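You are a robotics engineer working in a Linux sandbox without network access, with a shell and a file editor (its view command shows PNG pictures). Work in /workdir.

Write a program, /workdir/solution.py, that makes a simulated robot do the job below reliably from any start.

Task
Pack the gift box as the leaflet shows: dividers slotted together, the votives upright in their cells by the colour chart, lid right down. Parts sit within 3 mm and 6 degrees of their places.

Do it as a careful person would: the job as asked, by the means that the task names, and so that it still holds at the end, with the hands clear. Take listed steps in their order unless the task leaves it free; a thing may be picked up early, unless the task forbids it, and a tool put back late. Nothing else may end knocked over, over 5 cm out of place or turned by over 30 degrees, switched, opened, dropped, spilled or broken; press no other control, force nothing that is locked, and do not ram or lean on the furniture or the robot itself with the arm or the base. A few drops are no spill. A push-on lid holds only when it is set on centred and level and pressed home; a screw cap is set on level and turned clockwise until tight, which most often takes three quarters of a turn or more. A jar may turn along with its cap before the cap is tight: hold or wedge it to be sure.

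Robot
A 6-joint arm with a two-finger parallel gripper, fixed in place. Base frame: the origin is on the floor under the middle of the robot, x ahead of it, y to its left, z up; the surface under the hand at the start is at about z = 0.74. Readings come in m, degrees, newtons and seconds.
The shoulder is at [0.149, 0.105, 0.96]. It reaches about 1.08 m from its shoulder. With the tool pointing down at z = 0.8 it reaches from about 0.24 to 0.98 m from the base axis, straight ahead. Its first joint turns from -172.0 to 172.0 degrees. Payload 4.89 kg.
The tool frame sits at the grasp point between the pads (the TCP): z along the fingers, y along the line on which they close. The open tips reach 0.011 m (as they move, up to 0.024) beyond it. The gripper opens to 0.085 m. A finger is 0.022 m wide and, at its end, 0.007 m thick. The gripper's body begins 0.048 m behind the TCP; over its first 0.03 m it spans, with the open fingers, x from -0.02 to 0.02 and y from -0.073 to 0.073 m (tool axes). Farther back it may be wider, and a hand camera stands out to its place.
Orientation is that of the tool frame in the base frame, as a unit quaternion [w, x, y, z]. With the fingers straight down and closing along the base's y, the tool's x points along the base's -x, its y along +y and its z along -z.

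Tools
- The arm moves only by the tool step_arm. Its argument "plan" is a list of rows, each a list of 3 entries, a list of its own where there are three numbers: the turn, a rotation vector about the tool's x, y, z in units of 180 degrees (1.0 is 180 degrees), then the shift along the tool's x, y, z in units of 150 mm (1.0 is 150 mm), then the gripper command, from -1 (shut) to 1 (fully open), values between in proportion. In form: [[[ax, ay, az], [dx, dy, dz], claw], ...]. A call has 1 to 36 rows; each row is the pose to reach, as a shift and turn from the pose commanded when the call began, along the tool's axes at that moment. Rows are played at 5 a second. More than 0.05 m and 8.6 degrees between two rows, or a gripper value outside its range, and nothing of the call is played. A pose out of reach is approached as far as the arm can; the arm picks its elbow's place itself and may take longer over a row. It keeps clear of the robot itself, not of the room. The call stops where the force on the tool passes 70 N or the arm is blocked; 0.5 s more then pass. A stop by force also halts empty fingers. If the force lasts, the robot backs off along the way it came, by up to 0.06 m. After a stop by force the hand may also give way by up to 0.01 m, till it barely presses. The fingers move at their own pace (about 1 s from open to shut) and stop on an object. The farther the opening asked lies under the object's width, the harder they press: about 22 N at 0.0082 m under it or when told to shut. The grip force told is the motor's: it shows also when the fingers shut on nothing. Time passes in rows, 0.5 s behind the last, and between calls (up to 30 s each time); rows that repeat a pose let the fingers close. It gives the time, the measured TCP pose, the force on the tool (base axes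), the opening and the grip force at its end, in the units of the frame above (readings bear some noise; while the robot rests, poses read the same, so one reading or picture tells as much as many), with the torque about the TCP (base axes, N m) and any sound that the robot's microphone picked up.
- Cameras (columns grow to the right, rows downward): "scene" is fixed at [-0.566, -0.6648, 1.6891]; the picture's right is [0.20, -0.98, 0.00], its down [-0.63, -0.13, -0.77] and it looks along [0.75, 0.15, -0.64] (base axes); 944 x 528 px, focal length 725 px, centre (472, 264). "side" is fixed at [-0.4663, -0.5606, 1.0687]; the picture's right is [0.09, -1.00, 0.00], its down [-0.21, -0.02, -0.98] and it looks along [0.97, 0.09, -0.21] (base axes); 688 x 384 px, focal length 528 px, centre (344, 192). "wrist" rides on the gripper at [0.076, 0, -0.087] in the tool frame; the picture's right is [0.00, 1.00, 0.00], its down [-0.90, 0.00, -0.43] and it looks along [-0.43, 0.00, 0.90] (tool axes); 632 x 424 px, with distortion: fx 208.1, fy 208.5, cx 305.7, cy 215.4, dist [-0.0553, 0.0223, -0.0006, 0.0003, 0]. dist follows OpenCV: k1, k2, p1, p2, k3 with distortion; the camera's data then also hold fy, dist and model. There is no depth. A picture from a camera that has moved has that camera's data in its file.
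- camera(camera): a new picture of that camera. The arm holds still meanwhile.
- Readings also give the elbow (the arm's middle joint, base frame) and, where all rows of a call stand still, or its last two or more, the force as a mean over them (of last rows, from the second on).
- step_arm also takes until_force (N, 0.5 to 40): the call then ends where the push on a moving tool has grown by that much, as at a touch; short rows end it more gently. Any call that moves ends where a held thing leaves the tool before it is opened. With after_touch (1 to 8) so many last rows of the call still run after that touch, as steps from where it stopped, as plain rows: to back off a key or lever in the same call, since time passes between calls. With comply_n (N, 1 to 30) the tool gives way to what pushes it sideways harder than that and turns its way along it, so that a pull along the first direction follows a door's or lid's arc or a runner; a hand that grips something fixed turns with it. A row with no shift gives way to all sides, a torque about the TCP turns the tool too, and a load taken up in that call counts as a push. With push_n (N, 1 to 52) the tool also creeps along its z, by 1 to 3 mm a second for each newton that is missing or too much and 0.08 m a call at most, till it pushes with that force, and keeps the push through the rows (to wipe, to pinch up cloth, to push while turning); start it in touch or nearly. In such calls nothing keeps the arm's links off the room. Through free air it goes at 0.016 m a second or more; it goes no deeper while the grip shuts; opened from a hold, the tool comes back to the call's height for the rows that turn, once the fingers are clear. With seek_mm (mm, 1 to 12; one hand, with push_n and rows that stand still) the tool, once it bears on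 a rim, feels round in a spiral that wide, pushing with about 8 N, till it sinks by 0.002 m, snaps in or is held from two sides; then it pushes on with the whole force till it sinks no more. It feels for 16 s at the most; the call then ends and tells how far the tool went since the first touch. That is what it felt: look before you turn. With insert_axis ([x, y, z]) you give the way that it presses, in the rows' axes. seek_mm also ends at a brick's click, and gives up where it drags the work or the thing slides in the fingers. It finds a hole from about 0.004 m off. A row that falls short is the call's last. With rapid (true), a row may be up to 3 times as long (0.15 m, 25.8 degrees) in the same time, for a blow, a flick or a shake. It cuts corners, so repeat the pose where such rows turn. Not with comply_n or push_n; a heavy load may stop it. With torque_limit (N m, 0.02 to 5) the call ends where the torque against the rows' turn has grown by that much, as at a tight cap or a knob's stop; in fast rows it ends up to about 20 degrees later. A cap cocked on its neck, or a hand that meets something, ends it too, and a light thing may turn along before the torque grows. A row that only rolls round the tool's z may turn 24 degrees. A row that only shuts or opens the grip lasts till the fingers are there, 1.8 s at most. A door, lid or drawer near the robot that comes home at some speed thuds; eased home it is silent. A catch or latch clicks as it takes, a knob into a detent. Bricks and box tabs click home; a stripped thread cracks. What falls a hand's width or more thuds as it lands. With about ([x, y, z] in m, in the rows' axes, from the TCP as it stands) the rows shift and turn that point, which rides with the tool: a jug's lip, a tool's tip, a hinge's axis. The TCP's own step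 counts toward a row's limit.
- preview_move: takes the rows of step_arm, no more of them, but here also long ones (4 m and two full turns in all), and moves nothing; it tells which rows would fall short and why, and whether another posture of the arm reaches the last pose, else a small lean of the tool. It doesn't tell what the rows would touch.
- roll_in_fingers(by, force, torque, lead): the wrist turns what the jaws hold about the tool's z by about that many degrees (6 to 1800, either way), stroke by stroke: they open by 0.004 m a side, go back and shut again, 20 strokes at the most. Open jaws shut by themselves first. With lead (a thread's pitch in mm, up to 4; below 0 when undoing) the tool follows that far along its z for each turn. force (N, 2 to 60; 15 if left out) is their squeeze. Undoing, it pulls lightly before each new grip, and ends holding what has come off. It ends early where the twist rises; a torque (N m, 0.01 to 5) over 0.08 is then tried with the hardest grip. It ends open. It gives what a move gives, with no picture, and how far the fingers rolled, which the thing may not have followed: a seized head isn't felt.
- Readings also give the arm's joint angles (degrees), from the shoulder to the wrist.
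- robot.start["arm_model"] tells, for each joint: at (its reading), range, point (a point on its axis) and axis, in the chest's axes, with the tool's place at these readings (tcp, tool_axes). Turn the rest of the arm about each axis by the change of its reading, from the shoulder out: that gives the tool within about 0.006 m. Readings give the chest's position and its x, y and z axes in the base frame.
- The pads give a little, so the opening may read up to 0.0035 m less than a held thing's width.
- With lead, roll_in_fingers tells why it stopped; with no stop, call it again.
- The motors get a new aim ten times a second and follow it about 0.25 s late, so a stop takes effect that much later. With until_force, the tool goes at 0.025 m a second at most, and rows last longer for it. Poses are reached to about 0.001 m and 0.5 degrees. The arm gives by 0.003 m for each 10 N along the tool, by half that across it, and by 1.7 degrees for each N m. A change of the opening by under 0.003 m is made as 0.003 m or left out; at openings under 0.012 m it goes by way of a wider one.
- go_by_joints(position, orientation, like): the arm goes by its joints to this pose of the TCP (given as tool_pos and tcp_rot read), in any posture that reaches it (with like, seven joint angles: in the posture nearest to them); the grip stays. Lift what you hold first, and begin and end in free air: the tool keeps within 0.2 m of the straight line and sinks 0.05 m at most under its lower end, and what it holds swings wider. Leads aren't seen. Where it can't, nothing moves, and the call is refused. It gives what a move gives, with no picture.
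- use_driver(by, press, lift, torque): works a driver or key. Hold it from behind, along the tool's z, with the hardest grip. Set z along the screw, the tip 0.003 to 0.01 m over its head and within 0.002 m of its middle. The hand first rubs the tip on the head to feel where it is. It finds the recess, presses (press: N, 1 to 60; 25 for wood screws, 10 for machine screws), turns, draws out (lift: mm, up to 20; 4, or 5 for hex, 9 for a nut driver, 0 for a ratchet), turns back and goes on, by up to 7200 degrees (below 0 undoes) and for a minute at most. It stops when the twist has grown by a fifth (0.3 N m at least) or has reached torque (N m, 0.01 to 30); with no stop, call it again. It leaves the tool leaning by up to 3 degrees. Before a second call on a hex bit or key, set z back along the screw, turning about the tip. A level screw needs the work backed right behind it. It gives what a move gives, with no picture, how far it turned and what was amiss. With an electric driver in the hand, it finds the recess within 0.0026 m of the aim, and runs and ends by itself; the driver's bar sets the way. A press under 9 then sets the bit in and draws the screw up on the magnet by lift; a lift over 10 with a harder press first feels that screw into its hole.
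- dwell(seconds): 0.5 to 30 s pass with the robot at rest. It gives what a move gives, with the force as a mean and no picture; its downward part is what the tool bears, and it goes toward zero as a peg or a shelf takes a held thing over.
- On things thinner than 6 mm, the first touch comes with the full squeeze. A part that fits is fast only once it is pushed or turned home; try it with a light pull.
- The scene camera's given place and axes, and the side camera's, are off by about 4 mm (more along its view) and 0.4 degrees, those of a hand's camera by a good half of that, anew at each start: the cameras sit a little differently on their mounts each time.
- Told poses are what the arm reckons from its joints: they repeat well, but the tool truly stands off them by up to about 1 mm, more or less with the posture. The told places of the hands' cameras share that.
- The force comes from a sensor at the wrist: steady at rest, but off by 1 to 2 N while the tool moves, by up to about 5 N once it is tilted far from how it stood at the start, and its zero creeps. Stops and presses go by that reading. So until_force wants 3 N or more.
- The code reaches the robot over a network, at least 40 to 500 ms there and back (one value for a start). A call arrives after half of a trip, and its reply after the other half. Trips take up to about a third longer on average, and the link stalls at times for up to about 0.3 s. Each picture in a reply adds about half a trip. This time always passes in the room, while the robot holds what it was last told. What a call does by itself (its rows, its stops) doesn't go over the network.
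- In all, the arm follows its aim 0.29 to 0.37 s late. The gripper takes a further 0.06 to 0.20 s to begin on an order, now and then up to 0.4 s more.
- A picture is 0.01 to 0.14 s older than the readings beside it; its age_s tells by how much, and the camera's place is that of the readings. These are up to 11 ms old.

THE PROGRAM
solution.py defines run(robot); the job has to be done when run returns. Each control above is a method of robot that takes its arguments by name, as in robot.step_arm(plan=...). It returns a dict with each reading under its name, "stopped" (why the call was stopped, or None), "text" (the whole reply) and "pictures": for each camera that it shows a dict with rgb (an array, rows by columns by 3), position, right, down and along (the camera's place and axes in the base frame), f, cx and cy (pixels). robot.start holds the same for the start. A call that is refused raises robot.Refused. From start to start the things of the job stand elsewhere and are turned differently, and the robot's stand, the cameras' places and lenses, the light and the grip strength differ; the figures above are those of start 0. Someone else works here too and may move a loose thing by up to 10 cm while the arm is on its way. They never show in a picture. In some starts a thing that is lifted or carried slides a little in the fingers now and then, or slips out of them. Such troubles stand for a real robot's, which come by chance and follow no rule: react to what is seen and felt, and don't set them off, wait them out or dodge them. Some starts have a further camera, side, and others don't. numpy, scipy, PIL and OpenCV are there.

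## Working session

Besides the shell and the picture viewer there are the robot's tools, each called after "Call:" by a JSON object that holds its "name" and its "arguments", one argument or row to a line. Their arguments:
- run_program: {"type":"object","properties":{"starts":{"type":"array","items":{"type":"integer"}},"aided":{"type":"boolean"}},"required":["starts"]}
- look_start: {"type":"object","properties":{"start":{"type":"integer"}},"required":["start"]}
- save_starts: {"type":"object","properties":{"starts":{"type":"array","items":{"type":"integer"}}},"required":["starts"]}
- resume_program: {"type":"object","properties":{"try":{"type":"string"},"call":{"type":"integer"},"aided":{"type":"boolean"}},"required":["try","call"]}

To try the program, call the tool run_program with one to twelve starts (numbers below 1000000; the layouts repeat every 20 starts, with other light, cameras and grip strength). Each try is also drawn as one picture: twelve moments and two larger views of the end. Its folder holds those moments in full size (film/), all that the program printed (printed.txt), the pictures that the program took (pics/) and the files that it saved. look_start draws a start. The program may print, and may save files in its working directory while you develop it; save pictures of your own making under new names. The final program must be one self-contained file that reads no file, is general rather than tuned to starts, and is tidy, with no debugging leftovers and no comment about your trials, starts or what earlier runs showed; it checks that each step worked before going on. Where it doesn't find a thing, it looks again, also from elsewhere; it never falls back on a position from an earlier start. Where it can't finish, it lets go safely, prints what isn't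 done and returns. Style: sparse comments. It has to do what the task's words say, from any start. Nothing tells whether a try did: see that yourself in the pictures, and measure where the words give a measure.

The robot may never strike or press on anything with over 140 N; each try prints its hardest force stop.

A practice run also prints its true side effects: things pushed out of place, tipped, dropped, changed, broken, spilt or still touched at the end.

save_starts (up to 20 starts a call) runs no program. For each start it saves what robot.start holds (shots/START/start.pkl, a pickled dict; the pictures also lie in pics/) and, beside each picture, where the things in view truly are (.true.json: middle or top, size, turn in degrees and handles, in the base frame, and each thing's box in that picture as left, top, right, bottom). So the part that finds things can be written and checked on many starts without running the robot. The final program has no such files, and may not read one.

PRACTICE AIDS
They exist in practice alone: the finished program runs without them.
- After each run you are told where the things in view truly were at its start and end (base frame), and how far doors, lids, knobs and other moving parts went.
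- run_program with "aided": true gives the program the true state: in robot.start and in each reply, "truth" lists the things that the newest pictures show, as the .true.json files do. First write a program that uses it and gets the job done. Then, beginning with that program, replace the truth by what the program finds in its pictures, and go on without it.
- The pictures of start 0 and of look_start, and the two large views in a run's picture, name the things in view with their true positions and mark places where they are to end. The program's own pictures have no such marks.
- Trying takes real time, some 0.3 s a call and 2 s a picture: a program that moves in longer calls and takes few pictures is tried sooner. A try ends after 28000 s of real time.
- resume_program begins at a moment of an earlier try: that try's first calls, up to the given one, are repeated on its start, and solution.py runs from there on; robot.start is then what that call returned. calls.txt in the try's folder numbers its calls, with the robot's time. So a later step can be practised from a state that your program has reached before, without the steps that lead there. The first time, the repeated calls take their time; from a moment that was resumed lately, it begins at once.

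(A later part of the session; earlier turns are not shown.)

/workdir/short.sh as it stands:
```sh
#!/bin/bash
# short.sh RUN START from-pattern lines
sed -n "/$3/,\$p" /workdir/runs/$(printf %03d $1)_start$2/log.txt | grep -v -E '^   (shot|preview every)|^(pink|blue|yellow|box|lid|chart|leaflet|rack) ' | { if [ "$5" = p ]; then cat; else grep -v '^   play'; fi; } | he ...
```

Call:
{"name": "run_program", "arguments": {
  "starts": [44,47,48,54],
  "aided": true
}}

```text
start 44: the program ran to its end; ended at 1209 s after 866 calls; force stops 0; side effects: none; picture: runs/021_start44/film.png
truly, at the start (base frame, m): gift box middle [0.434, -0.297, 0.76], turned -125.0 degrees; card divider middle [0.514, -0.117, 0.767], turned -109.0 degrees; card divider middle [0.552, -0.13, 0.767], turned -109.0 degrees; card divider middle [0.589, -0.143, 0.767], turned -109.0 degrees; card divider middle [0.627, -0.157, 0.767], turned -109.0 degrees; votive middle [0.242, -0.399, 0.768], turned 104.0 degrees; votive middle [0.312, -0.42, 0.768], turned 49.0 degrees; votive middle [0.463, -0.462, 0.768], turned 144.0 degrees; votive middle [0.19, -0.479, 0.768], turned -88.0 degrees; votive middle [0.373, -0.516, 0.768], turned 71.0 degrees; votive middle [0.345, -0.588, 0.768], turned 110.0 degrees; votive middle [0.104, -0.514, 0.768], turned 29.0 degrees; votive middle [0.167, -0.597, 0.768], turned 142.0 degrees; votive middle [0.264, -0.568, 0.768], turned 53.0 degrees; gift lid middle [0.783, -0.022, 0.782], turned -78.0 degrees; leaflet middle [0.735, -0.409, 0.873], turned -133.0 degrees
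truly, at the end (base frame, m): gift box middle [0.434, -0.297, 0.76], turned -125.0 degrees; card divider middle [0.453, -0.311, 0.763], turned -125.0 degrees; card divider middle [0.692, -0.188, 0.741], turned -109.0 degrees; card divider middle [0.589, -0.144, 0.767], turned -109.0 degrees; card divider middle [0.625, -0.158, 0.767], turned -109.0 degrees; votive middle [0.242, -0.399, 0.768], turned 104.0 degrees; votive middle [0.312, -0.42, 0.768], turned 49.0 degrees; votive middle [0.463, -0.462, 0.768], turned 144.0 degrees; votive middle [0.19, -0.479, 0.768], turned -88.0 degrees; votive middle [0.373, -0.516, 0.768], turned 71.0 degrees; votive middle [0.345, -0.588, 0.768], turned 110.0 degrees; votive middle [0.104, -0.514, 0.768], turned 29.0 degrees; votive middle [0.167, -0.597, 0.768], turned 142.0 degrees; votive middle [0.264, -0.568, 0.768], turned 53.0 degrees; gift lid middle [0.788, -0.021, 0.782], turned -76.0 degrees; divider rack middle [0.571, -0.137, 0.751], turned -109.0 degrees
 5 roll 0
STRAY divider (slots up) (0.6957,-0.1755,0.7406) yaw -109.61 tilt 85.3  [-0.6  0.5 -0.9] yaw 0.6 tilt 90]
GRIP light 2.34 0.037 [0.    0.022 0.015] lean 5 roll 0
STRAY divider (slots up) (0.6952,-0.1754,0.7407) yaw 70.22 tilt 85.3  [-0.2  0.3 -1. ] yaw -0.2 tilt 90]
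GRIP light 2.52 0.046 [ 0.    -0.022  0.015] lean 5 roll 0
STRAY divider (slots up) (0.6949,-0.1752,0.7406) yaw -110.05 tilt 85.3  [ 0.1  0.1 -0.8] yaw 0.0 tilt 90]
GRIP light 2.52 0.046 [0.    0.022 0.015] lean 5 roll 0
STRAY divider (slots up) (0.6947,-0.1751,0.7407) yaw -110.10 tilt 84.7  [-0.7  0.  -1.1] yaw 0.1 tilt 90]
DRAG [ 0.014 -0.014  0.   ]
STRAY divider (slots up) (0.7039,-0.1847,0.7403) yaw 71.34 tilt 85.1  [-0.8 -0.  -0.6] yaw 0.7 tilt 90]
GRIP light 2.52 0.046 [ 0.    -0.022  0.015] lean 5 roll 0
STRAY divider (slots up) (0.7035,-0.1846,0.7402) yaw -108.88 tilt 85.5  [-0.4 -0.2 -0.3] yaw -0.1 tilt 90]
GRIP light 2.52 0.046 [0.    0.022 0.015] lean 4 roll 0
STRAY divider (slots up) (0.7028,-0.1844,0.7404) yaw 70.87 tilt 85.0  [-0.7  0.5 -0.7] yaw 0.1 tilt 90]
DRAG [ 0.01  -0.017  0.   ]
STRAY divider (slots up) (0.7097,-0.1943,0.7406) yaw 71.21 tilt 85.2  [-0.5  0.5 -0.9] yaw -0.2 tilt 90]
GRIP light 2.52 0.046 [ 0.    -0.022  0.015] lean 5 roll 0
STRAY divider (slots up) (0.7091,-0.1940,0.7405) yaw 71.35 tilt 85.1  [ 0.1  0.2 -0.8] yaw 0.6 tilt 90]
GRIP light 2.52 0.046 [ 0.    -0.022  0.015] lean 5 roll 0
STRAY divider (slots up) (0.7086,-0.1940,0.7402) yaw -108.78 tilt 85.7  [-0.5  0.2 -0.3] yaw -0.2 tilt 90]
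GRIP light 2.52 0.046 [0.    0.022 0.015] lean 4 roll 0
STRAY divider (slots up) (0.7082,-0.1938,0.7404) yaw -108.97 tilt 85.3  [-0.  -0.1 -0.6] yaw -0.0 tilt 90]
GRIP light 2.52 0.046 [0.    0.022 0.015] lean 5 roll 0
STRAY divider (slots up) (0.7078,-0.1935,0.7406) yaw 70.91 tilt 85.0  [-0.7  0.6 -0.9] yaw 0.1 tilt 90]
GRIP light 2.52 0.046 [ 0.    -0.022  0.015] lean 5 roll 0
STRAY divider (slots up) (0.7075,-0.1934,0.7403) yaw 70.74 tilt 85.1  [-0.4  0.5 -0.6] yaw 0.3 tilt 90]
GRIP light 2.52 0.046 [ 0.    -0.022  0.015] lean 5 roll 0
STRAY divider (slots up) (0.7069,-0.1933,0.7402) yaw -109.53 tilt 85.2  [-0.9  0.3 -0.4] yaw 0.5 tilt 90]
GRIP light 2.52 0.046 [0.    0.022 0.015] lean 5 roll 0
Giving up after too many setbacks. Not in place: a divider (slots up), a divider (slots down), a divider (slots down), a pink votive, a pink votive, a pink votive, a blue votive, a blue votive, a blue votive, a yellow votive, a yellow votive, a yellow votive, the lid.

start 47: the program ran to its end; ended at 964 s after 600 calls; force stops 0; side effects: none; picture: runs/021_start47/film.png
truly, at the start (base frame, m): gift box middle [0.587, -0.408, 0.76], turned -133.0 degrees; card divider middle [0.692, -0.235, 0.767], turned -147.0 degrees; card divider middle [0.714, -0.268, 0.767], turned -147.0 degrees; card divider middle [0.736, -0.302, 0.767], turned -147.0 degrees; card divider middle [0.758, -0.335, 0.767], turned -147.0 degrees; votive middle [0.424, -0.36, 0.768], turned -87.0 degrees; votive middle [0.408, -0.458, 0.768], turned -26.0 degrees; votive middle [0.536, -0.547, 0.768], turned -55.0 degrees; votive middle [0.307, -0.507, 0.768], turned -31.0 degrees; votive middle [0.403, -0.574, 0.768], turned 115.0 degrees; votive middle [0.486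, -0.63, 0.768], turned -161.0 degrees; votive middle [0.233, -0.68, 0.768], turned 128.0 degrees; votive middle [0.342, -0.661, 0.768], turned -176.0 degrees; votive middle [0.403, -0.731, 0.768], turned 132.0 degrees; gift lid middle [0.96, -0.19, 0.782], turned -132.0 degrees
truly, at the end (base frame, m): gift box middle [0.587, -0.408, 0.76], turned -133.0 degrees; card divider middle [0.779, -0.055, 0.744], turned 120.0 degrees; card divider middle [0.574, -0.348, 0.805], turned 145.0 degrees; card divider middle [0.55, -0.381, 0.805], turned 145.0 degrees; card divider middle [0.794, -0.058, 0.741], turned 120.0 degrees; votive middle [0.424, -0.36, 0.768], turned -87.0 degrees; votive middle [0.408, -0.458, 0.768], turned -26.0 degrees; votive middle [0.536, -0.547, 0.768], turned -55.0 degrees; votive middle [0.307, -0.507, 0.768], turned -31.0 degrees; votive middle [0.403, -0.574, 0.768], turned 115.0 degrees; votive middle [0.486, -0.63, 0.768], turned -161.0 degrees; votive middle [0.233, -0.68, 0.768], turned 128.0 degrees; votive middle [0.342, -0.661, 0.768], turned -176.0 degrees; votive middle [0.403, -0.731, 0.768], turned 132.0 degrees; gift lid middle [0.962, -0.191, 0.782], turned -132.0 degrees; divider rack middle [0.562, -0.367, 0.789], turned 145.0 degrees
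DROPPED divider (slots up) 0.34 65.3
STRAY divider (slots up) (0.6623,-0.2780,0.7637) yaw 18.97 tilt 89.3  [ 0.5 -1.1 -0.9] yaw 0.0 tilt 90]
GRIP light 2.22 0.046 [-0.04  -0.019  0.015] lean 1 roll 0
STRAY divider (slots up) (0.9161,-0.1473,0.8057) yaw -131.98 tilt 90.5  [ 0.  -0.8 -0.6] yaw -0.0 tilt 90]
GRIP  3.73 0.024 [0.    0.    0.037] lean 50 roll 40
STRAY divider (slots up) (0.7559,-0.3391,0.7631) yaw 33.79 tilt 15.3  [ 0.3 -1.2 -1.6] yaw -0.8 tilt 15]
GRIP  5.33 0.024 [0.    0.    0.037] lean 15 roll 0
STRAY divider (slots up) (0.7572,-0.3349,0.7633) yaw 33.40 tilt 10.3  [ 0.4 -1.3 -2. ] yaw -0.4 tilt 10]
GRIP  5.33 0.024 [0.    0.    0.037] lean 10 roll 0
STRAY divider (slots up) (0.7575,-0.3339,0.7619) yaw 32.08 tilt 10.0  [-0.1 -1.3 -0.7] yaw -0.1 tilt 10]
GRIP  5.33 0.024 [0.    0.    0.037] lean 10 roll 0
STRAY divider (slots up) (0.7542,-0.3341,0.7628) yaw -148.07 tilt 10.6  [ 0.3 -1.2 -1.6] yaw -0.9 tilt 10]
GRIP  5.33 0.024 [0.    0.    0.037] lean 11 roll 0
STRAY divider (slots up) (0.7642,-0.3323,0.7908) yaw 32.14 tilt 166.5  [-0.3 -0.7 -0.2] yaw -0.1 tilt 167]
GRIP  1.33 0.024 [ 0.    -0.    -0.007] lean 14 roll 0
Setback: the rack is not where it was.
Setback: the rack is not where it was.
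Setback: the rack is not where it was.
Setback: the rack is not where it was.
Setback: the rack is not where it was.
Setback: the rack is not where it was.
Setback: the rack is not where it was.
Setback: the rack is not where it was.
Setback: the rack is not where it was.
Setback: the rack is not where it was.
Setback: the rack is not where it was.
Setback: the rack is not where it was.
Giving up after too many setbacks. Not in place: a divider (slots up), a divider (slots up), a divider (slots down), a divider (slots down), a pink votive, a pink votive, a pink votive, a blue votive, a blue votive, a blue votive, a yellow votive, a yellow votive, a yellow votive, the lid.

start 48: the program ran to its end; ended at 1728 s after 908 calls; force stops 0; side effects: none; picture: runs/021_start48/film.png
truly, at the start (base frame, m): gift box middle [0.354, -0.313, 0.76], turned -2.0 degrees; card divider middle [0.465, -0.115, 0.767], turned -127.0 degrees; card divider middle [0.497, -0.139, 0.767], turned -127.0 degrees; card divider middle [0.529, -0.163, 0.767], turned -127.0 degrees; card divider middle [0.561, -0.187, 0.767], turned -127.0 degrees; votive middle [0.202, -0.376, 0.768], turned 47.0 degrees; votive middle [0.241, -0.461, 0.768], turned -165.0 degrees; votive middle [0.309, -0.507, 0.768], turned 4.0 degrees; votive middle [0.141, -0.414, 0.768], turned -168.0 degrees; votive middle [0.25, -0.577, 0.768], turned -116.0 degrees; votive middle [0.332, -0.626, 0.768], turned 21.0 degrees; votive middle [0.177, -0.514, 0.768], turned 10.0 degrees; votive middle [0.084, -0.476, 0.768], turned 59.0 degrees; votive middle [0.122, -0.552, 0.768], turned 134.0 degrees; gift lid middle [0.775, -0.075, 0.782], turned 142.0 degrees; colour chart middle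 [0.29, -0.767, 0.809], turned -139.0 degrees
truly, at the end (base frame, m): gift box middle [0.354, -0.315, 0.76], turned -2.0 degrees; card divider middle [0.378, -0.316, 0.763], turned 88.0 degrees; card divider middle [0.33, -0.314, 0.763], turned 88.0 degrees; card divider middle [0.565, -0.19, 0.767], turned -127.0 degrees; card divider middle [-0.014, -0.677, 0.741], turned 30.0 degrees; votive middle [0.202, -0.376, 0.768], turned 47.0 degrees; votive middle [0.241, -0.461, 0.768], turned -165.0 degrees; votive middle [0.309, -0.507, 0.768], turned 4.0 degrees; votive middle [0.141, -0.414, 0.768], turned -168.0 degrees; votive middle [0.25, -0.577, 0.768], turned -116.0 degrees; votive middle [0.332, -0.626, 0.768], turned 21.0 degrees; votive middle [0.177, -0.514, 0.768], turned 10.0 degrees; votive middle [0.084, -0.476, 0.768], turned 59.0 degrees; votive middle [0.122, -0.552, 0.768], turned 134.0 degrees; gift lid middle [0.776, -0.08, 0.782], turned 142.0 degrees; divider rack middle [0.517, -0.153, 0.751], turned -127.0 degrees
r (slots down) (-0.0190,-0.6549,0.7443) yaw 30.35 tilt 82.9  [-1.6  0.7 -2.2] yaw -0.3 tilt 90]
GRIP light 2.67 0.046 [0.    0.02  0.015] lean 7 roll 0
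STRAY divider (slots down) (0.8133,-0.0280,0.8065) yaw -37.40 tilt 92.3  [-0.4  0.1 -0.9] yaw 0.4 tilt 90]
GRIP  2.93 0.024 [0.    0.    0.045] lean 42 roll 50
Setback: the grip missed the divider (slots down).
STRAY divider (slots down) (0.8098,-0.0327,0.8068) yaw -37.36 tilt 92.6  [-0.9 -0.2 -1.1] yaw 0.4 tilt 90]
GRIP  2.93 0.024 [0.    0.    0.045] lean 43 roll 50
Setback: the grip missed the divider (slots down).
STRAY divider (slots down) (0.8066,-0.0366,0.8068) yaw 142.37 tilt 92.2  [-0.8 -0.3 -1.2] yaw -0.4 tilt 90]
GRIP light -0.48 0.046 [0.    0.022 0.015] lean 2 roll 0
STRAY divider (slots down) (0.8060,-0.0371,0.8068) yaw 142.38 tilt 92.6  [-0.2  0.2 -1.1] yaw -0.4 tilt 90]
GRIP light -0.48 0.046 [0.    0.022 0.015] lean 3 roll 0
STRAY divider (slots down) (0.8020,-0.0421,0.8064) yaw -37.54 tilt 90.3  [-0.1  0.3 -1.3] yaw -0.5 tilt 90]
GRIP light -0.48 0.046 [ 0.    -0.022  0.015] lean 0 roll 0
STRAY divider (slots down) (0.8016,-0.0426,0.8066) yaw -37.70 tilt 90.0  [-0.7 -0.2 -1.6] yaw -0.3 tilt 90]
GRIP light -0.48 0.046 [ 0.    -0.022  0.015] lean 0 roll 0
STRAY divider (slots down) (0.8005,-0.0440,0.8068) yaw 142.07 tilt 91.6  [-0.7  0.2 -1.4] yaw -0.1 tilt 90]
GRIP light -0.48 0.046 [0.    0.022 0.015] lean 2 roll 0
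STRAY divider (slots down) (0.8004,-0.0446,0.8064) yaw 141.93 tilt 90.2  [-0.6 -0.2 -1.4] yaw 0.1 tilt 90]
GRIP light -0.48 0.046 [0.    0.022 0.015] lean 0 roll 0
STRAY divider (slots down) (0.7993,-0.0455,0.8064) yaw 141.85 tilt 90.0  [-0.5 -0.3 -1.4] yaw 0.1 tilt 90]
GRIP light -0.48 0.046 [0.    0.022 0.015] lean 0 roll 0
STRAY divider (slots down) (0.7270,-0.0420,0.8062) yaw 52.41 tilt 91.2  [-1.1 -0.2 -0.9] yaw -0.4 tilt 90]
GRIP  3.73 0.024 [0.    0.    0.037] lean 51 roll 40
STRAY divider (slots down) (-0.0201,-0.6650,0.7433) yaw 30.36 tilt 94.7  [-1.4  0.9 -1.1] yaw -0.4 tilt 90]
GRIP light 2.52 0.046 [0.    0.022 0.015] lean 5 roll 0
Setback: the divider (slots down) was not found.
Setback: the divider (slots down) was not found.
Setback: the divider (slots down) was not found.
Setback: the divider (slots down) was not found.
Giving up after too many setbacks. Not in place: a divider (slots down), a divider (slots down), a pink votive, a pink votive, a pink votive, a blue votive, a blue votive, a blue votive, a yellow votive, a yellow votive, a yellow votive, the lid.

start 54: the program ran to its end; ended at 752 s after 585 calls; force stops 0; side effects: none; picture: runs/021_start54/film.png
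truly, at the start (base frame, m): gift box middle [0.361, -0.398, 0.76], turned 72.0 degrees; card divider middle [0.489, -0.224, 0.767], turned -106.0 degrees; card divider middle [0.527, -0.236, 0.767], turned -106.0 degrees; card divider middle [0.566, -0.247, 0.767], turned -106.0 degrees; card divider middle [0.604, -0.258, 0.767], turned -106.0 degrees; votive middle [0.168, -0.424, 0.768], turned 56.0 degrees; votive middle [0.225, -0.488, 0.768], turned 29.0 degrees; votive middle [0.298, -0.637, 0.768], turned -129.0 degrees; votive middle [0.093, -0.545, 0.768], turned 21.0 degrees; votive middle [0.286, -0.543, 0.768], turned 137.0 degrees; votive middle [0.216, -0.577, 0.768], turned 65.0 degrees; votive middle [0.089, -0.676, 0.768], turned -96.0 degrees; votive middle [0.161, -0.656, 0.768], turned -53.0 degrees; votive middle [0.192, -0.746, 0.768], turned -73.0 degrees; gift lid middle [0.756, -0.073, 0.782], turned -167.0 degrees
truly, at the end (base frame, m): gift box middle [0.361, -0.398, 0.76], turned 72.0 degrees; card divider middle [-0.092, -0.675, 0.741], turned -151.0 degrees; card divider middle [0.526, -0.236, 0.767], turned -106.0 degrees; card divider middle [0.564, -0.247, 0.767], turned -107.0 degrees; card divider middle [0.603, -0.258, 0.767], turned -107.0 degrees; votive middle [0.168, -0.424, 0.768], turned 56.0 degrees; votive middle [0.225, -0.488, 0.768], turned 29.0 degrees; votive middle [0.298, -0.637, 0.768], turned -129.0 degrees; votive middle [0.093, -0.545, 0.768], turned 21.0 degrees; votive middle [0.286, -0.543, 0.768], turned 137.0 degrees; votive middle [0.216, -0.577, 0.768], turned 65.0 degrees; votive middle [0.089, -0.676, 0.768], turned -96.0 degrees; votive middle [0.161, -0.656, 0.768], turned -53.0 degrees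; votive middle [0.192, -0.746, 0.768], turned -73.0 degrees; gift lid middle [0.758, -0.073, 0.782], turned -167.0 degrees; colour chart middle [0.304, -0.826, 0.809], turned -120.0 degrees
 divider (slots up) 0.3 61.3
STRAY divider (slots up) (0.4599,-0.2702,0.7621) yaw 73.07 tilt 0.1  [ 0.1 -0.8 -0.1] yaw -0.1 tilt 0]
GRIP  5.33 0.024 [0.    0.    0.037] lean 0 roll 0
STRAY divider (slots up) (0.6040,-0.2555,0.7816) yaw -106.92 tilt 0.2  [-0.  -0.6  0.4] yaw -0.1 tilt 0]
GRIP  5.33 0.024 [0.    0.    0.037] lean 0 roll 0
STRAY divider (slots up) (0.6055,-0.2660,0.7818) yaw -106.75 tilt 171.9  [ 0.6 -0.6  0.1] yaw -0.3 tilt 171]
GRIP  1.33 0.024 [ 0.    -0.    -0.007] lean 8 roll 0
STRAY divider (slots up) (-0.0622,-0.6677,0.7473) yaw -152.70 tilt 87.1  [ 2.3 -3.  -7.1] yaw 2.7 tilt 90]
GRIP light 2.82 0.046 [ 0.    -0.019  0.015] lean 6 roll 0
STRAY divider (slots up) (0.7428,0.0178,0.8048) yaw -166.86 tilt 88.3  [ 0.8 -0.2 -0.2] yaw -0.1 tilt 90]
GRIP light -0.48 0.046 [ 0.    -0.022  0.015] lean 2 roll 0
STRAY divider (slots up) (0.6959,-0.0859,0.8059) yaw -77.09 tilt 91.7  [ 0.8  0.2 -0.4] yaw 0.1 tilt 90]
GRIP  3.73 0.024 [0.    0.    0.037] lean 52 roll 40
STRAY divider (slots up) (-0.0618,-0.6709,0.7425) yaw 30.02 tilt 95.4  [ 1.3 -0.2 -0.1] yaw -0.0 tilt 90]
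DRAG [-0.019  0.005  0.   ]
STRAY divider (slots up) (-0.0785,-0.6672,0.7413) yaw 29.40 tilt 89.8  [ 1.2 -0.7 -0.4] yaw -0.4 tilt 90]
Setback: there is no room to take hold of the divider (slots up).
STRAY divider (slots up) (-0.0784,-0.6673,0.7422) yaw 29.44 tilt 92.0  [ 1.  -0.7 -0.7] yaw -0.4 tilt 90]
DRAG [-0.019  0.005  0.   ]
STRAY divider (slots up) (-0.0898,-0.6648,0.7431) yaw 29.08 tilt 93.6  [ 0.5 -0.1 -1.1] yaw -0.1 tilt 90]
GRIP light 2.07 0.046 [0.04  0.02  0.015] lean 4 roll 0
STRAY divider (slots up) (-0.0899,-0.6644,0.7440) yaw -151.18 tilt 96.6  [ 0.7 -0.6 -1.3] yaw 0.2 tilt 90]
DRAG [-0.019  0.005  0.   ]
Setback: row 1 steps farther than a row can; nothing moved.
Setback: row 1 steps farther than a row can; nothing moved.
Setback: row 1 steps farther than a row can; nothing moved.
Setback: row 1 steps farther than a row can; nothing moved.
Setback: row 1 steps farther than a row can; nothing moved.
Setback: row 1 steps farther than a row can; nothing moved.
Setback: row 1 steps farther than a row can; nothing moved.
Setback: row 1 steps farther than a row can; nothing moved.
Giving up after too many setbacks. Not in place: a divider (slots up), a divider (slots up), a divider (slots down), a divider (slots down), a pink votive, a pink votive, a pink votive, a blue votive, a blue votive, a blue votive, a yellow votive, a yellow votive, a yellow votive, the lid.
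```

```bash
cd /workdir && ./short.sh 21 44 DROPPED 42 p 200 | grep -v -E 'preview|slot ' ; echo; ./short.sh 21 44 'GRIP light 2.52' 14 p 200
```

```text
DROPPED divider (slots up) 0.27 93.9
   play 2 {} 95.3 (0.4624,-0.2276,0.8539) yaw 59.75 tilt 179.7 miss [0.1 0.  0.1] 0.11 [0.6, 0.3, -1.0] 0.0 
SETBACK the divider (slots up) slipped out of the fingers
   play 17 {} 99.5 (0.5133,-0.1133,1.0899) yaw 167.60 tilt 179.7 miss [-0.2 -0.4 -0.1] 0.34 [1.2, -0.3, -0.9] 0.0852 
   play 8 {} 102.1 (0.4343,-0.2972,1.0908) yaw 145.56 tilt 179.8 miss [ 0.4 -0.2  0.8] 0.23 [0.5, 0.3, -1.0] 0.0852 
   play 9 {} 104.8 (0.2432,-0.4658,1.0896) yaw 117.90 tilt 179.7 miss [-0.4  0.1 -0.4] 0.39 [1.2, -0.3, -0.9] 0.0852 
   play 11 {} 108.7 (0.4354,-0.2984,0.8791) yaw 133.41 tilt 170.1 miss [ 1.5 -1.4 -0.9] 0.24 [0.3, 0.6, 0.3] 0.0852 
  refit box 0.99 shift [-0.5 -0.1  0.7] 0.59 #23 [truth-est [ 0.6  0.1 -0.7] yaw 0.4 tilt 0]
   play 8 {} 111.3 (0.4950,-0.1130,0.8800) yaw 161.70 tilt 179.6 miss [ 0.3 -0.4  0. ] 0.47 [0.5, 0.2, -0.9] 0.0852 
   play 5 {} 113.3 (0.5711,-0.1372,0.8799) yaw 162.17 tilt 179.8 miss [ 0.4  0.1 -0.1] 0.28 [0.4, 0.5, -0.2] 0.0852 
  refit rack 0.46 shift [0.2 0.2 0. ] -1.67 #25 [truth-est [0.1 0.1 0. ] yaw 0.7 tilt 0]
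  stray density 0.42 0.495 -0.217
   play 16 {} 118.0 (0.5080,-0.1960,0.9226) yaw 56.75 tilt 168.9 miss [-0.3 -0.4  0.1] 0.15 [1.5, 0.0, 0.0] 0.0852 
   play 11 {} 121.2 (0.4824,-0.1887,0.9210) yaw 119.04 tilt 165.7 miss [ 0.4 -0.3 -0.1] 0.3 [1.8, -0.3, -1.1] 0.0852 
   play 7 {} 123.7 (0.5169,-0.2301,0.9210) yaw 141.98 tilt 171.2 miss [-0.6  0.6 -0.6] 0.18 [0.2, 0.3, -0.1] 0.0852 
   play 13 {} 127.3 (0.4709,-0.2319,0.9207) yaw -143.76 tilt 164.9 miss [-0.1  0.5 -0. ] 0.44 [0.5, 1.1, -0.1] 0.0852 
  stray density 0.13 0.496 -0.214
  slots [0.44 0.87] 0.97
STRAY divider (slots up) (0.5171,-0.1696,0.7621) yaw 65.68 tilt 1.0  [-0.2  0.4 -0.1] yaw 0.3 tilt 0]
  option 4.9 (0.5174,-0.1690,0.7988) yaw 65.68 tilt 179.0 -84 0.0135 0.0354
GRIP  5.33 0.024 [0.    0.    0.037] lean 1 roll 0
   play 22 {} 134.6 (0.5174,-0.1701,0.8486) yaw 65.60 tilt 179.2 miss [ 0.1 -1.1 -0.2] 0.35 [0.9, -0.2, -0.6] 0.0236 
   play 4 {} 136.1 (0.5175,-0.1688,0.8238) yaw 65.66 tilt 178.7 miss [0.2 0.2 0. ] 0.47 [0.8, -0.5, 0.5] 0.0236 
   play 6 {'until_force': 3.5} 138.3 (0.5173,-0.1687,0.7987) yaw 65.66 tilt 178.8 miss [-0.1  0.3 -0.1] 0.35 [0.7, -0.1, 0.0] 0.0236 
   play 2 {} 139.6 (0.5174,-0.1687,0.7988) yaw 65.66 tilt 178.8 miss [0.1 0.2 0.1] 0.2 [0.6, -0.2, 0.2] 0.0236 
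   play 2 {} 141.6 (0.5176,-0.1689,0.7989) yaw 65.66 tilt 179.0 miss [ 0.2 -0.1  0.1] 0.21 [0.5, 0.0, -0.5] 0.0024 
  grip 0.0024 26.9
   play 7 {} 143.7 (0.5172,-0.1688,0.8487) yaw 65.66 tilt 179.0 miss [-0.1 -0.  -0.1] 0.14 [0.3, -0.6, -0.7] 0.0024 
   play 4 {} 145.5 (0.5170,-0.1687,0.8577) yaw 65.66 tilt 179.0 miss [-0.2  0.1 -0.3] 0.07 [1.3, 0.4, -0.7] 0.0024 
   play 15 {} 149.3 (0.4962,-0.1101,0.8797) yaw 160.19 tilt 179.8 miss [ 0.6  0.1 -0.3] 0.21 [0.8, -1.1, -0.1] 0.0024 
   play 6 {} 151.4 (0.5709,-0.1372,0.8805) yaw 160.19 tilt 179.8 miss [-0.  -0.1  0.5] 0.21 [0.3, -0.1, -0.9] 0.0024 
  refit rack 0.54 shift [-0.2 -0.2  0. ] 0.09 #34 [truth-est [0.3 0.3 0. ] yaw 0.6 tilt 0]
   play 16 {} 155.8 (0.6325,-0.1463,0.8211) yaw 70.72 tilt 179.6 miss [ 1.2 -0.2  8.4] 0.47 [1.1, 0.5, 20.7] 0.0024 
  held 0.97 [0.1 0.  0. ] [ 0.   -0.   -0.01] #35 [truth-est [-0.1  0.7 -2.1] yaw 0.3 tilt 0]

GRIP light 2.52 0.046 [ 0.    -0.022  0.015] lean 5 roll 0
   play 21 {} 491.6 (0.6865,-0.1721,0.8131) yaw 70.43 tilt 175.1 miss [-0.1  0.3 -0.4] 0.32 [1.0, -0.6, 0.4] 0.0464 
   play 4 {} 493.1 (0.6841,-0.1716,0.7885) yaw 70.01 tilt 175.3 miss [-0.6  0.1 -0.1] 0.23 [1.3, -0.5, 0.4] 0.0464 
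   play 6 {'until_force': 3.5} 495.2 (0.6825,-0.1708,0.7637) yaw 70.01 tilt 175.3 miss [-0.3  0.2  0.1] 0.23 [1.1, -0.5, 0.0] 0.0464 
   play 2 {} 496.6 (0.6826,-0.1709,0.7638) yaw 70.01 tilt 175.3 miss [-0.1  0.   0.1] 0.13 [1.0, -0.6, -0.1] 0.0464 
   play 2 {} 498.3 (0.6831,-0.1712,0.7648) yaw 70.01 tilt 175.4 miss [ 0.5 -0.3  1.1] 0.15 [0.9, 0.4, 3.1] 0.0283 
  grip 0.0283 0.0
   play 7 {} 500.5 (0.6869,-0.1720,0.8137) yaw 70.01 tilt 175.3 miss [ 0.3  0.4 -0.2] 0.1 [0.0, -0.2, -0.8] 0.0283 
   play 5 {} 502.4 (0.6890,-0.1736,0.8441) yaw 70.01 tilt 175.3 miss [-0.1 -0.5 -0.5] 0.05 [0.9, -0.6, -0.4] 0.0283 
  option 2.86 (0.7118,-0.0391,0.8266) yaw 102.82 tilt 180.0 -62 0.0532 0.0648
   play 8 {} 504.9 (0.7109,-0.0388,0.8864) yaw 102.75 tilt 179.8 miss [-0.9  0.3 -0.2] 0.18 [1.3, -0.7, -1.8] 0.0283 
  lid 0.95 [0.1 0.  0. ] #124 [truth-est [-0.5  0.4  0. ] yaw 0.4 tilt 0]
   play 4 {} 506.7 (0.7119,-0.0392,0.8664) yaw 102.75 tilt 179.8 miss [ 0.1 -0.4 -0.2] 0.24 [0.8, 0.4, 0.7] 0.0281 
   play 10 {'until_force': 3.5} 509.4 (0.7126,-0.0387,0.8272) yaw 102.75 tilt 179.8 miss [ 0.8  0.1 25.6] 0.29 [0.5, -0.8, -0.1] 0.0281 stopped in row 7: the force on the tool changed by as much as wa
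```

```bash
cd /workdir && ./short.sh 21 47 'GRIP  3.73' 75 n 160 | grep -v -E 'preview|option|density|slots \['
```

```text
GRIP  3.73 0.024 [0.    0.    0.037] lean 50 roll 40
  grip 0.0024 28.2
  refit rack 0.5 shift [-0.1 -0.2  0. ] 0.03 #43 [truth-est [-0.2 -0.6  0. ] yaw -0.5 tilt 0]
  slot -0.06 1.0 1.0 [] 0.9 #43 [truth-est [-0.3 -0.6 -0. ] yaw -0.4 tilt 180]
  slot -0.02 1.0 1.0 [0.06 0.01] 0.0 #43 [truth-est [-0.1 -0.7 -0. ] yaw -0.7 tilt 180]
  slot 0.02 1.0 1.0 [0.38 0.48] 8.5 #43 [truth-est [-0.2 -1.1  0.1] yaw -0.6 tilt 9]
  slot 0.06 0.0 0.0 [0.1  0.12] 0.0 #43 [truth-est [ 23.  -35.6   0. ] yaw -0.5 tilt 9]
  held 0.79 [-0.   0.3  0. ] [0.   0.   0.34] #44 [truth-est [ 0.7 -0.7 -4.8] yaw -0.1 tilt 1]
   pressed -0.1 [0.2, 0.2, 6.0]
  seated [ 0.7 -0.7 16.3] [0.2, 0.2, 6.0]
  refit rack 0.45 shift [-0.2  0.1  0. ] 3.7 #49 [truth-est [ 0.  -0.7  0. ] yaw -0.7 tilt 0]
  slot -0.06 0.56 1.0 [0.01 0.03] 4.2 #49 [truth-est [-2.3  2.   0. ] yaw -0.6 tilt 170]
  slot -0.02 1.0 1.0 [0.04 0.07] 0.2 #49 [truth-est [-0.3 -1.2 -0. ] yaw -0.7 tilt 180]
  slot 0.02 1.0 1.0 [0.4  0.51] 8.6 #49 [truth-est [ 0.3 -0.9  0.2] yaw -0.7 tilt 10]
  slot 0.06 0.0 0.0 [0.15 0.06] 0.0 #49 [truth-est [ 23.3 -35.6   0. ] yaw -0.7 tilt 10]
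STRAY divider (slots up) (0.7559,-0.3391,0.7631) yaw 33.79 tilt 15.3  [ 0.3 -1.2 -1.6] yaw -0.8 tilt 15]
GRIP  5.33 0.024 [0.    0.    0.037] lean 15 roll 0
  grip 0.0048 33.8
  refit rack 0.55 shift [ 0.3 -1.7  0. ] 0.01 #62 [truth-est [-0.3 -1.   0. ] yaw -0.7 tilt 0]
  slot -0.06 0.0 0.0 [] 0.0 #62 [truth-est [-23.6  33.9   0. ] yaw -0.7 tilt 170]
  slot -0.02 1.0 1.0 [0.02 0.01] 9.9 #62 [truth-est [ 0.1 -0.8  0.2] yaw -0.7 tilt 170]
  slot 0.02 1.0 1.0 [0.54 0.5 ] 0.6 #62 [truth-est [ 0.2 -1.3 -0. ] yaw -0.7 tilt 0]
  slot 0.06 0.0 0.0 [0.14 0.09] 0.0 #62 [truth-est [ 22.  -33.9   0. ] yaw -0.7 tilt 0]
  held 0.83 [-1. -1.  0.] [0.  0.  0.7] #63 [truth-est [ 0.1 -0.5 -0.6] yaw -0.4 tilt 1]
   pressed -0.1 [1.7, 1.4, 5.8]
  seated [-1.8 -0.1 10.4] [1.7, 1.4, 5.8]
  refit rack 0.45 shift [-1.4 -3.   0. ] -2.86 #68 [truth-est [ 0.1 -1.   0. ] yaw -0.1 tilt 0]
  slot -0.06 0.41 0.9 [0.01 0.03] 3.7 #68 [truth-est [-1.5  2.4  9. ] yaw -0.3 tilt 10]
  slot -0.02 1.0 1.0 [0.02 0.02] 10.2 #68 [truth-est [-0.8 -0.6  0.2] yaw -0.1 tilt 170]
  slot 0.02 1.0 1.0 [0.43 0.49] 0.4 #68 [truth-est [-0.3 -1.2  0. ] yaw -0.1 tilt 0]
  slot 0.06 0.0 0.0 [0.13 0.1 ] 0.0 #68 [truth-est [ 20.9 -34.2   0. ] yaw -0.1 tilt 0]
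STRAY divider (slots up) (0.7572,-0.3349,0.7633) yaw 33.40 tilt 10.3  [ 0.4 -1.3 -2. ] yaw -0.4 tilt 10]
GRIP  5.33 0.024 [0.    0.    0.037] lean 10 roll 0
  grip 0.0048 34.0
  refit rack 0.52 shift [-0.1  0.1  0. ] 0.16 #81 [truth-est [ 0.2 -1.   0. ] yaw -0.3 tilt 0]
  slot -0.06 0.0 0.0 [] 0.0 #81 [truth-est [-22.7  34.1   0. ] yaw -0.3 tilt 170]
  slot -0.02 1.0 1.0 [0.05 0.02] 10.1 #81 [truth-est [ 0.2 -0.8  0.2] yaw -0.3 tilt 170]
  slot 0.02 1.0 1.0 [0.44 0.51] 0.3 #81 [truth-est [-0.4 -1.2 -0.1] yaw -0.3 tilt 0]
  slot 0.06 0.0 0.0 [0.12 0.1 ] 0.0 #81 [truth-est [ 21.1 -34.2   0. ] yaw -0.3 tilt 0]
  held 0.91 [-0.1 -0.6  0. ] [ 0.   -0.    1.04] #82 [truth-est [ 0.8 -1.4 -1.8] yaw -1.6 tilt 1]
   pressed -0.2 [-1.5, 1.5, 5.5]
  seated [ 0.7 -0.7 11.3] [-1.5, 1.5, 5.5]
  refit rack 0.44 shift [-0.7  0.7  0. ] 2.03 #87 [truth-est [-0.1 -0.8  0. ] yaw -0.0 tilt 0]
  slot -0.06 0.43 0.9 [0.02 0.03] 3.1 #87 [truth-est [-0.6  2.8  9. ] yaw -0.2 tilt 10]
  slot -0.02 1.0 1.0 [0.04 0.01] 9.8 #87 [truth-est [ 0.  -0.5  0.1] yaw 0.0 tilt 170]
  slot 0.02 1.0 1.0 [0.36 0.47] 0.5 #87 [truth-est [-0.1 -1.3 -0.1] yaw -0.0 tilt 0]
  slot 0.06 0.0 0.0 [0.12 0.07] 0.0 #87 [truth-est [ 20.7 -34.6   0. ] yaw -0.0 tilt 0]
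STRAY divider (slots up) (0.7575,-0.3339,0.7619) yaw 32.08 tilt 10.0  [-0.1 -1.3 -0.7] yaw -0.1 tilt 10]
GRIP  5.33 0.024 [0.    0.    0.037] lean 10 roll 0
  grip 0.0048 34.0
  refit rack 0.56 shift [ 0.7 -0.7  0. ] 0.21 #96 [truth-est [-0.7 -0.   0. ] yaw -0.2 tilt 0]
  slot -0.06 0.0 0.0 [] 0.0 #96 [truth-est [-22.7  34.7   0. ] yaw -0.2 tilt 170]
  slot -0.02 1.0 1.0 [0.01 0.04] 9.8 #96 [truth-est [-0.3 -0.8  0.2] yaw -0.2 tilt 170]
  slot 0.02 1.0 1.0 [0.51 0.45] 0.4 #96 [truth-est [-0.5 -0.6  0. ] yaw -0.2 tilt 0]
  slot 0.06 0.0 0.0 [0.12 0.13] 0.0 #96 [truth-est [ 20.3 -33.8   0. ] yaw -0.2 tilt 0]
  held 0.88 [-0.6 -0.9  0. ] [0.   0.   0.86] #97 [truth-est [ 0.2 -0.9 -0.9] yaw -1.2 tilt 0]
   pressed -0.2 [1.6, -2.2, 5.5]
  seated [-1.5  0.4 10.1] [1.6, -2.2, 5.5]
  refit rack 0.48 shift [ 3.4 -3.3  0. ] 1.66 #102 [truth-est [-0.2 -0.7  0. ] yaw -0.7 tilt 0]
  slot -0.06 0.43 0.92 [0.06 0.02] 3.9 #102 [truth-est [-0.5  3.2  9. ] yaw -0.8 tilt 10]
```

```bash
cd /workdir && ./short.sh 21 48 DROPPED 400 n 150 | grep -E 'STRAY|GRIP|SETBACK|grip|seated|down|short|DRAG|option' | head -48; echo;  ./short.sh 21 54 DROPPED 400 n 150 | grep -E 'STRAY|GRIP|SETBACK|grip|seated|down|short|DRAG|slots \[' | head -40
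```

```text
DROPPED divider (slots down) 0.12 176.9
SETBACK the divider (slots down) slipped out of the fingers
STRAY divider (slots down) (0.5198,-0.1735,0.7596) yaw -128.65 tilt 6.0  [-0.8  0.2 -0.5] yaw -0.3 tilt 174]
  option 4.82 (0.5221,-0.1704,0.7961) yaw -128.65 tilt 174.0 81 0.0179 0.0319
GRIP  5.33 0.024 [0.    0.    0.037] lean 6 roll 0
  grip 0.0023 34.3
  seated [ 1.2 -0.6 17.2] [1.1, 0.8, 5.5]
STRAY divider (slots down) (0.5572,-0.1867,0.7919) yaw -126.43 tilt 166.7  [-1.  -0.3 -1.3] yaw -0.6 tilt 166]
  option 0.6 (0.5560,-0.1858,0.7984) yaw -126.43 tilt 166.7 84 0.0222 0.0312
GRIP  1.33 0.024 [ 0.    -0.    -0.007] lean 13 roll 0
  grip 0.0049 40.1
  option -0.26 (-0.0103,-0.6693,0.7738) yaw 30.00 tilt 155.0 -47 0.0825 0.0052
  down [-0.9 -0.5  9.5] [0.0, 0.1, 1.3] (-0.0103,-0.6693,0.7738) yaw 30.00 tilt 155.0
   preview would fall short: row 1 (row 1: the arm would meet the robot's body; short by 0.015 m and 19.0 degrees; no clear posture reaches the last p
   preview would fall short: row 1 (row 1: the arm would meet the robot's body; short by 0.037 m and 27.0 degrees; no clear posture reaches the last p
   preview would fall short: row 1 (row 1: the arm would meet the robot's body; short by 0.016 m and 13.0 degrees; no clear posture reaches the last p
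   preview would fall short: row 1 (row 1: the arm would meet the robot's body; short by 0.039 m and 19.0 degrees; no clear posture reaches the last p
   preview would fall short: row 1 (row 1: the arm would meet the robot's body; short by 0.011 m and 5.0 degrees; no clear posture reaches the last po
   preview would fall short: row 1 (row 1: the arm would meet the robot's body; short by 0.035 m and 10.0 degrees; another posture of the arm reaches 
STRAY divider (slots down) (-0.0245,-0.6443,0.7439) yaw -149.76 tilt 83.5  [-1.   1.2 -1.6] yaw -0.2 tilt 90]
  option 2.51 (-0.0181,-0.6552,0.7657) yaw 30.24 tilt 173.5 -46 0.0644 0.0013
GRIP light 2.67 0.046 [ 0.    -0.02   0.015] lean 7 roll 0
  grip 0.0183 0.0
SETBACK the grip missed the divider (slots down) 425.0
   preview would fall short: row 1 (row 1: the arm would meet the robot's body; short by 0.016 m and 22.0 degrees; no clear posture reaches the last p
   preview would fall short: row 1 (row 1: the arm would meet the robot's body; short by 0.04 m and 32.0 degrees; no clear posture reaches the last po
   preview would fall short: row 1 (row 1: the arm would meet the robot's body; short by 0.015 m and 14.0 degrees; no clear posture reaches the last p
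   preview would fall short: row 1 (row 1: the arm would meet the robot's body; short by 0.04 m and 22.0 degrees; no clear posture reaches the last po
   preview would fall short: row 1 (row 1: the arm would meet the robot's body; short by 0.009 m and 5.0 degrees; no clear posture reaches the last po
   preview would fall short: row 1 (row 1: the arm would meet the robot's body; short by 0.032 m and 11.0 degrees; another posture of the arm reaches 
STRAY divider (slots down) (-0.0190,-0.6549,0.7443) yaw 30.35 tilt 82.9  [-1.6  0.7 -2.2] yaw -0.3 tilt 90]
  option 2.49 (-0.0126,-0.6655,0.7663) yaw 30.35 tilt 172.9 -47 0.0633 0.0015
GRIP light 2.67 0.046 [0.    0.02  0.015] lean 7 roll 0
  grip 0.0287 1.6
  option 2.36 (0.7164,-0.0285,0.8251) yaw -127.60 tilt 180.0 67 0.1471 0.0633
   preview would fall short: row 3, 4, 5 (row 3: joint 6 at its end (1 is at the shoulder); short by 0.191 m and 102.0 degrees; another posture of the
  option -1.75 (0.8223,-0.0147,0.8251) yaw 142.40 tilt 180.0 -25 0.2117 0.0633
  down [ 0.7 -0.3  2.7] [1.9, 0.2, 0.3] (0.8214,-0.0155,0.8251) yaw 142.63 tilt 180.0
STRAY divider (slots down) (0.8133,-0.0280,0.8065) yaw -37.40 tilt 92.3  [-0.4  0.1 -0.9] yaw 0.4 tilt 90]
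  option 2.01 (0.8312,-0.0046,0.8169) yaw 142.60 tilt 127.7 -25 0.006 0.0469
   preview would fall short: row 3, 4 (row 3: joint 3 at its end (1 is at the shoulder); short by 0.01 m and 8.0 degrees; another posture of the arm r
  option 1.72 (0.8153,0.0075,0.8169) yaw 142.60 tilt 127.7 -26 0.006 0.0469
   preview would fall short: row 3, 4 (row 3: joint 3 at its end (1 is at the shoulder); short by 0.006 m and 5.0 degrees; another posture of the arm 
  option 1.71 (0.8333,-0.0019,0.8225) yaw 142.60 tilt 137.7 -25 0.0072 0.0519
GRIP  2.93 0.024 [0.    0.    0.045] lean 42 roll 50
  grip 0.0 29.8
SETBACK the grip missed the divider (slots down) 600.9
STRAY divider (slots down) (0.8098,-0.0327,0.8068) yaw -37.36 tilt 92.6  [-0.9 -0.2 -1.1] yaw 0.4 tilt 90]

SETBACK the divider (slots up) slipped out of the fingers
  slots [0.56 1.05] 0.88
STRAY divider (slots up) (0.4599,-0.2702,0.7621) yaw 73.07 tilt 0.1  [ 0.1 -0.8 -0.1] yaw -0.1 tilt 0]
GRIP  5.33 0.024 [0.    0.    0.037] lean 0 roll 0
  grip 0.0024 38.6
  seated [ 1.3  1.  23.4] [-0.4, 0.2, 4.9]
  slots [0.47 1.15] 0.93
STRAY divider (slots up) (0.6040,-0.2555,0.7816) yaw -106.92 tilt 0.2  [-0.  -0.6  0.4] yaw -0.1 tilt 0]
GRIP  5.33 0.024 [0.    0.    0.037] lean 0 roll 0
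  grip 0.0024 38.1
  seated [ 1.7  1.9 29.6] [0.2, 0.8, 7.1]
  slots [1.18 0.59] 0.82
STRAY divider (slots up) (0.6055,-0.2660,0.7818) yaw -106.75 tilt 171.9  [ 0.6 -0.6  0.1] yaw -0.3 tilt 171]
GRIP  1.33 0.024 [ 0.    -0.    -0.007] lean 8 roll 0
  grip 0.0048 43.3
  down [-0.4 -0.  -0.7] [3.1, -0.6, 1.6] (-0.0601,-0.6892,0.7738) yaw 30.00 tilt 155.0
   preview would fall short: row 1 (row 1: the arm would meet the robot's body; short by 0.025 m and 54.0 degrees; another posture of the arm reaches 
   preview would fall short: row 1 (row 1: the arm would meet the robot's body; short by 0.051 m and 63.0 degrees; another posture of the arm reaches 
   preview would fall short: row 1 (row 1: the arm would meet the robot's body; short by 0.032 m and 39.0 degrees; no clear posture reaches the last p
   preview would fall short: row 1 (row 1: the arm would meet the robot's body; short by 0.06 m and 47.0 degrees; no clear posture reaches the last po
   preview would fall short: row 1 (row 1: the arm would meet the robot's body; short by 0.032 m and 24.0 degrees; no clear posture reaches the last p
   preview would fall short: row 1 (row 1: the arm would meet the robot's body; short by 0.062 m and 28.0 degrees; no clear posture reaches the last p
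  slots [0.53 0.22] 0.5
  slots [0.53 0.21] 0.49
  slots [0.53 0.22] 0.5
  slots [0.22 0.54] 0.49
STRAY divider (slots up) (-0.0622,-0.6677,0.7473) yaw -152.70 tilt 87.1  [ 2.3 -3.  -7.1] yaw 2.7 tilt 90]
GRIP light 2.82 0.046 [ 0.    -0.019  0.015] lean 6 roll 0
  grip 0.0299 4.4
   preview would fall short: row 3, 4, 5 (row 3: joint 6 at its end (1 is at the shoulder); short by 0.107 m and 52.0 degrees; another posture of the 
  down [ 0.7 -0.1  3.9] [0.1, 0.1, 0.9] (0.7382,0.0011,0.8236) yaw -166.88 tilt 180.0
  slots [0.04 3.31] 0.99
STRAY divider (slots up) (0.7428,0.0178,0.8048) yaw -166.86 tilt 88.3  [ 0.8 -0.2 -0.2] yaw -0.1 tilt 90]
GRIP light -0.48 0.046 [ 0.    -0.022  0.015] lean 2 roll 0
  grip 0.0299 6.3
  down [0.1 0.1 0.5] [0.7, 0.2, 1.9] (0.6814,-0.0896,0.8266) yaw 102.97 tilt 180.0
  slots [0.06 2.94] 0.98
STRAY divider (slots up) (0.6959,-0.0859,0.8059) yaw -77.09 tilt 91.7  [ 0.8  0.2 -0.4] yaw 0.1 tilt 90]
GRIP  3.73 0.024 [0.    0.    0.037] lean 52 roll 40
  grip 0.0024 38.1
```

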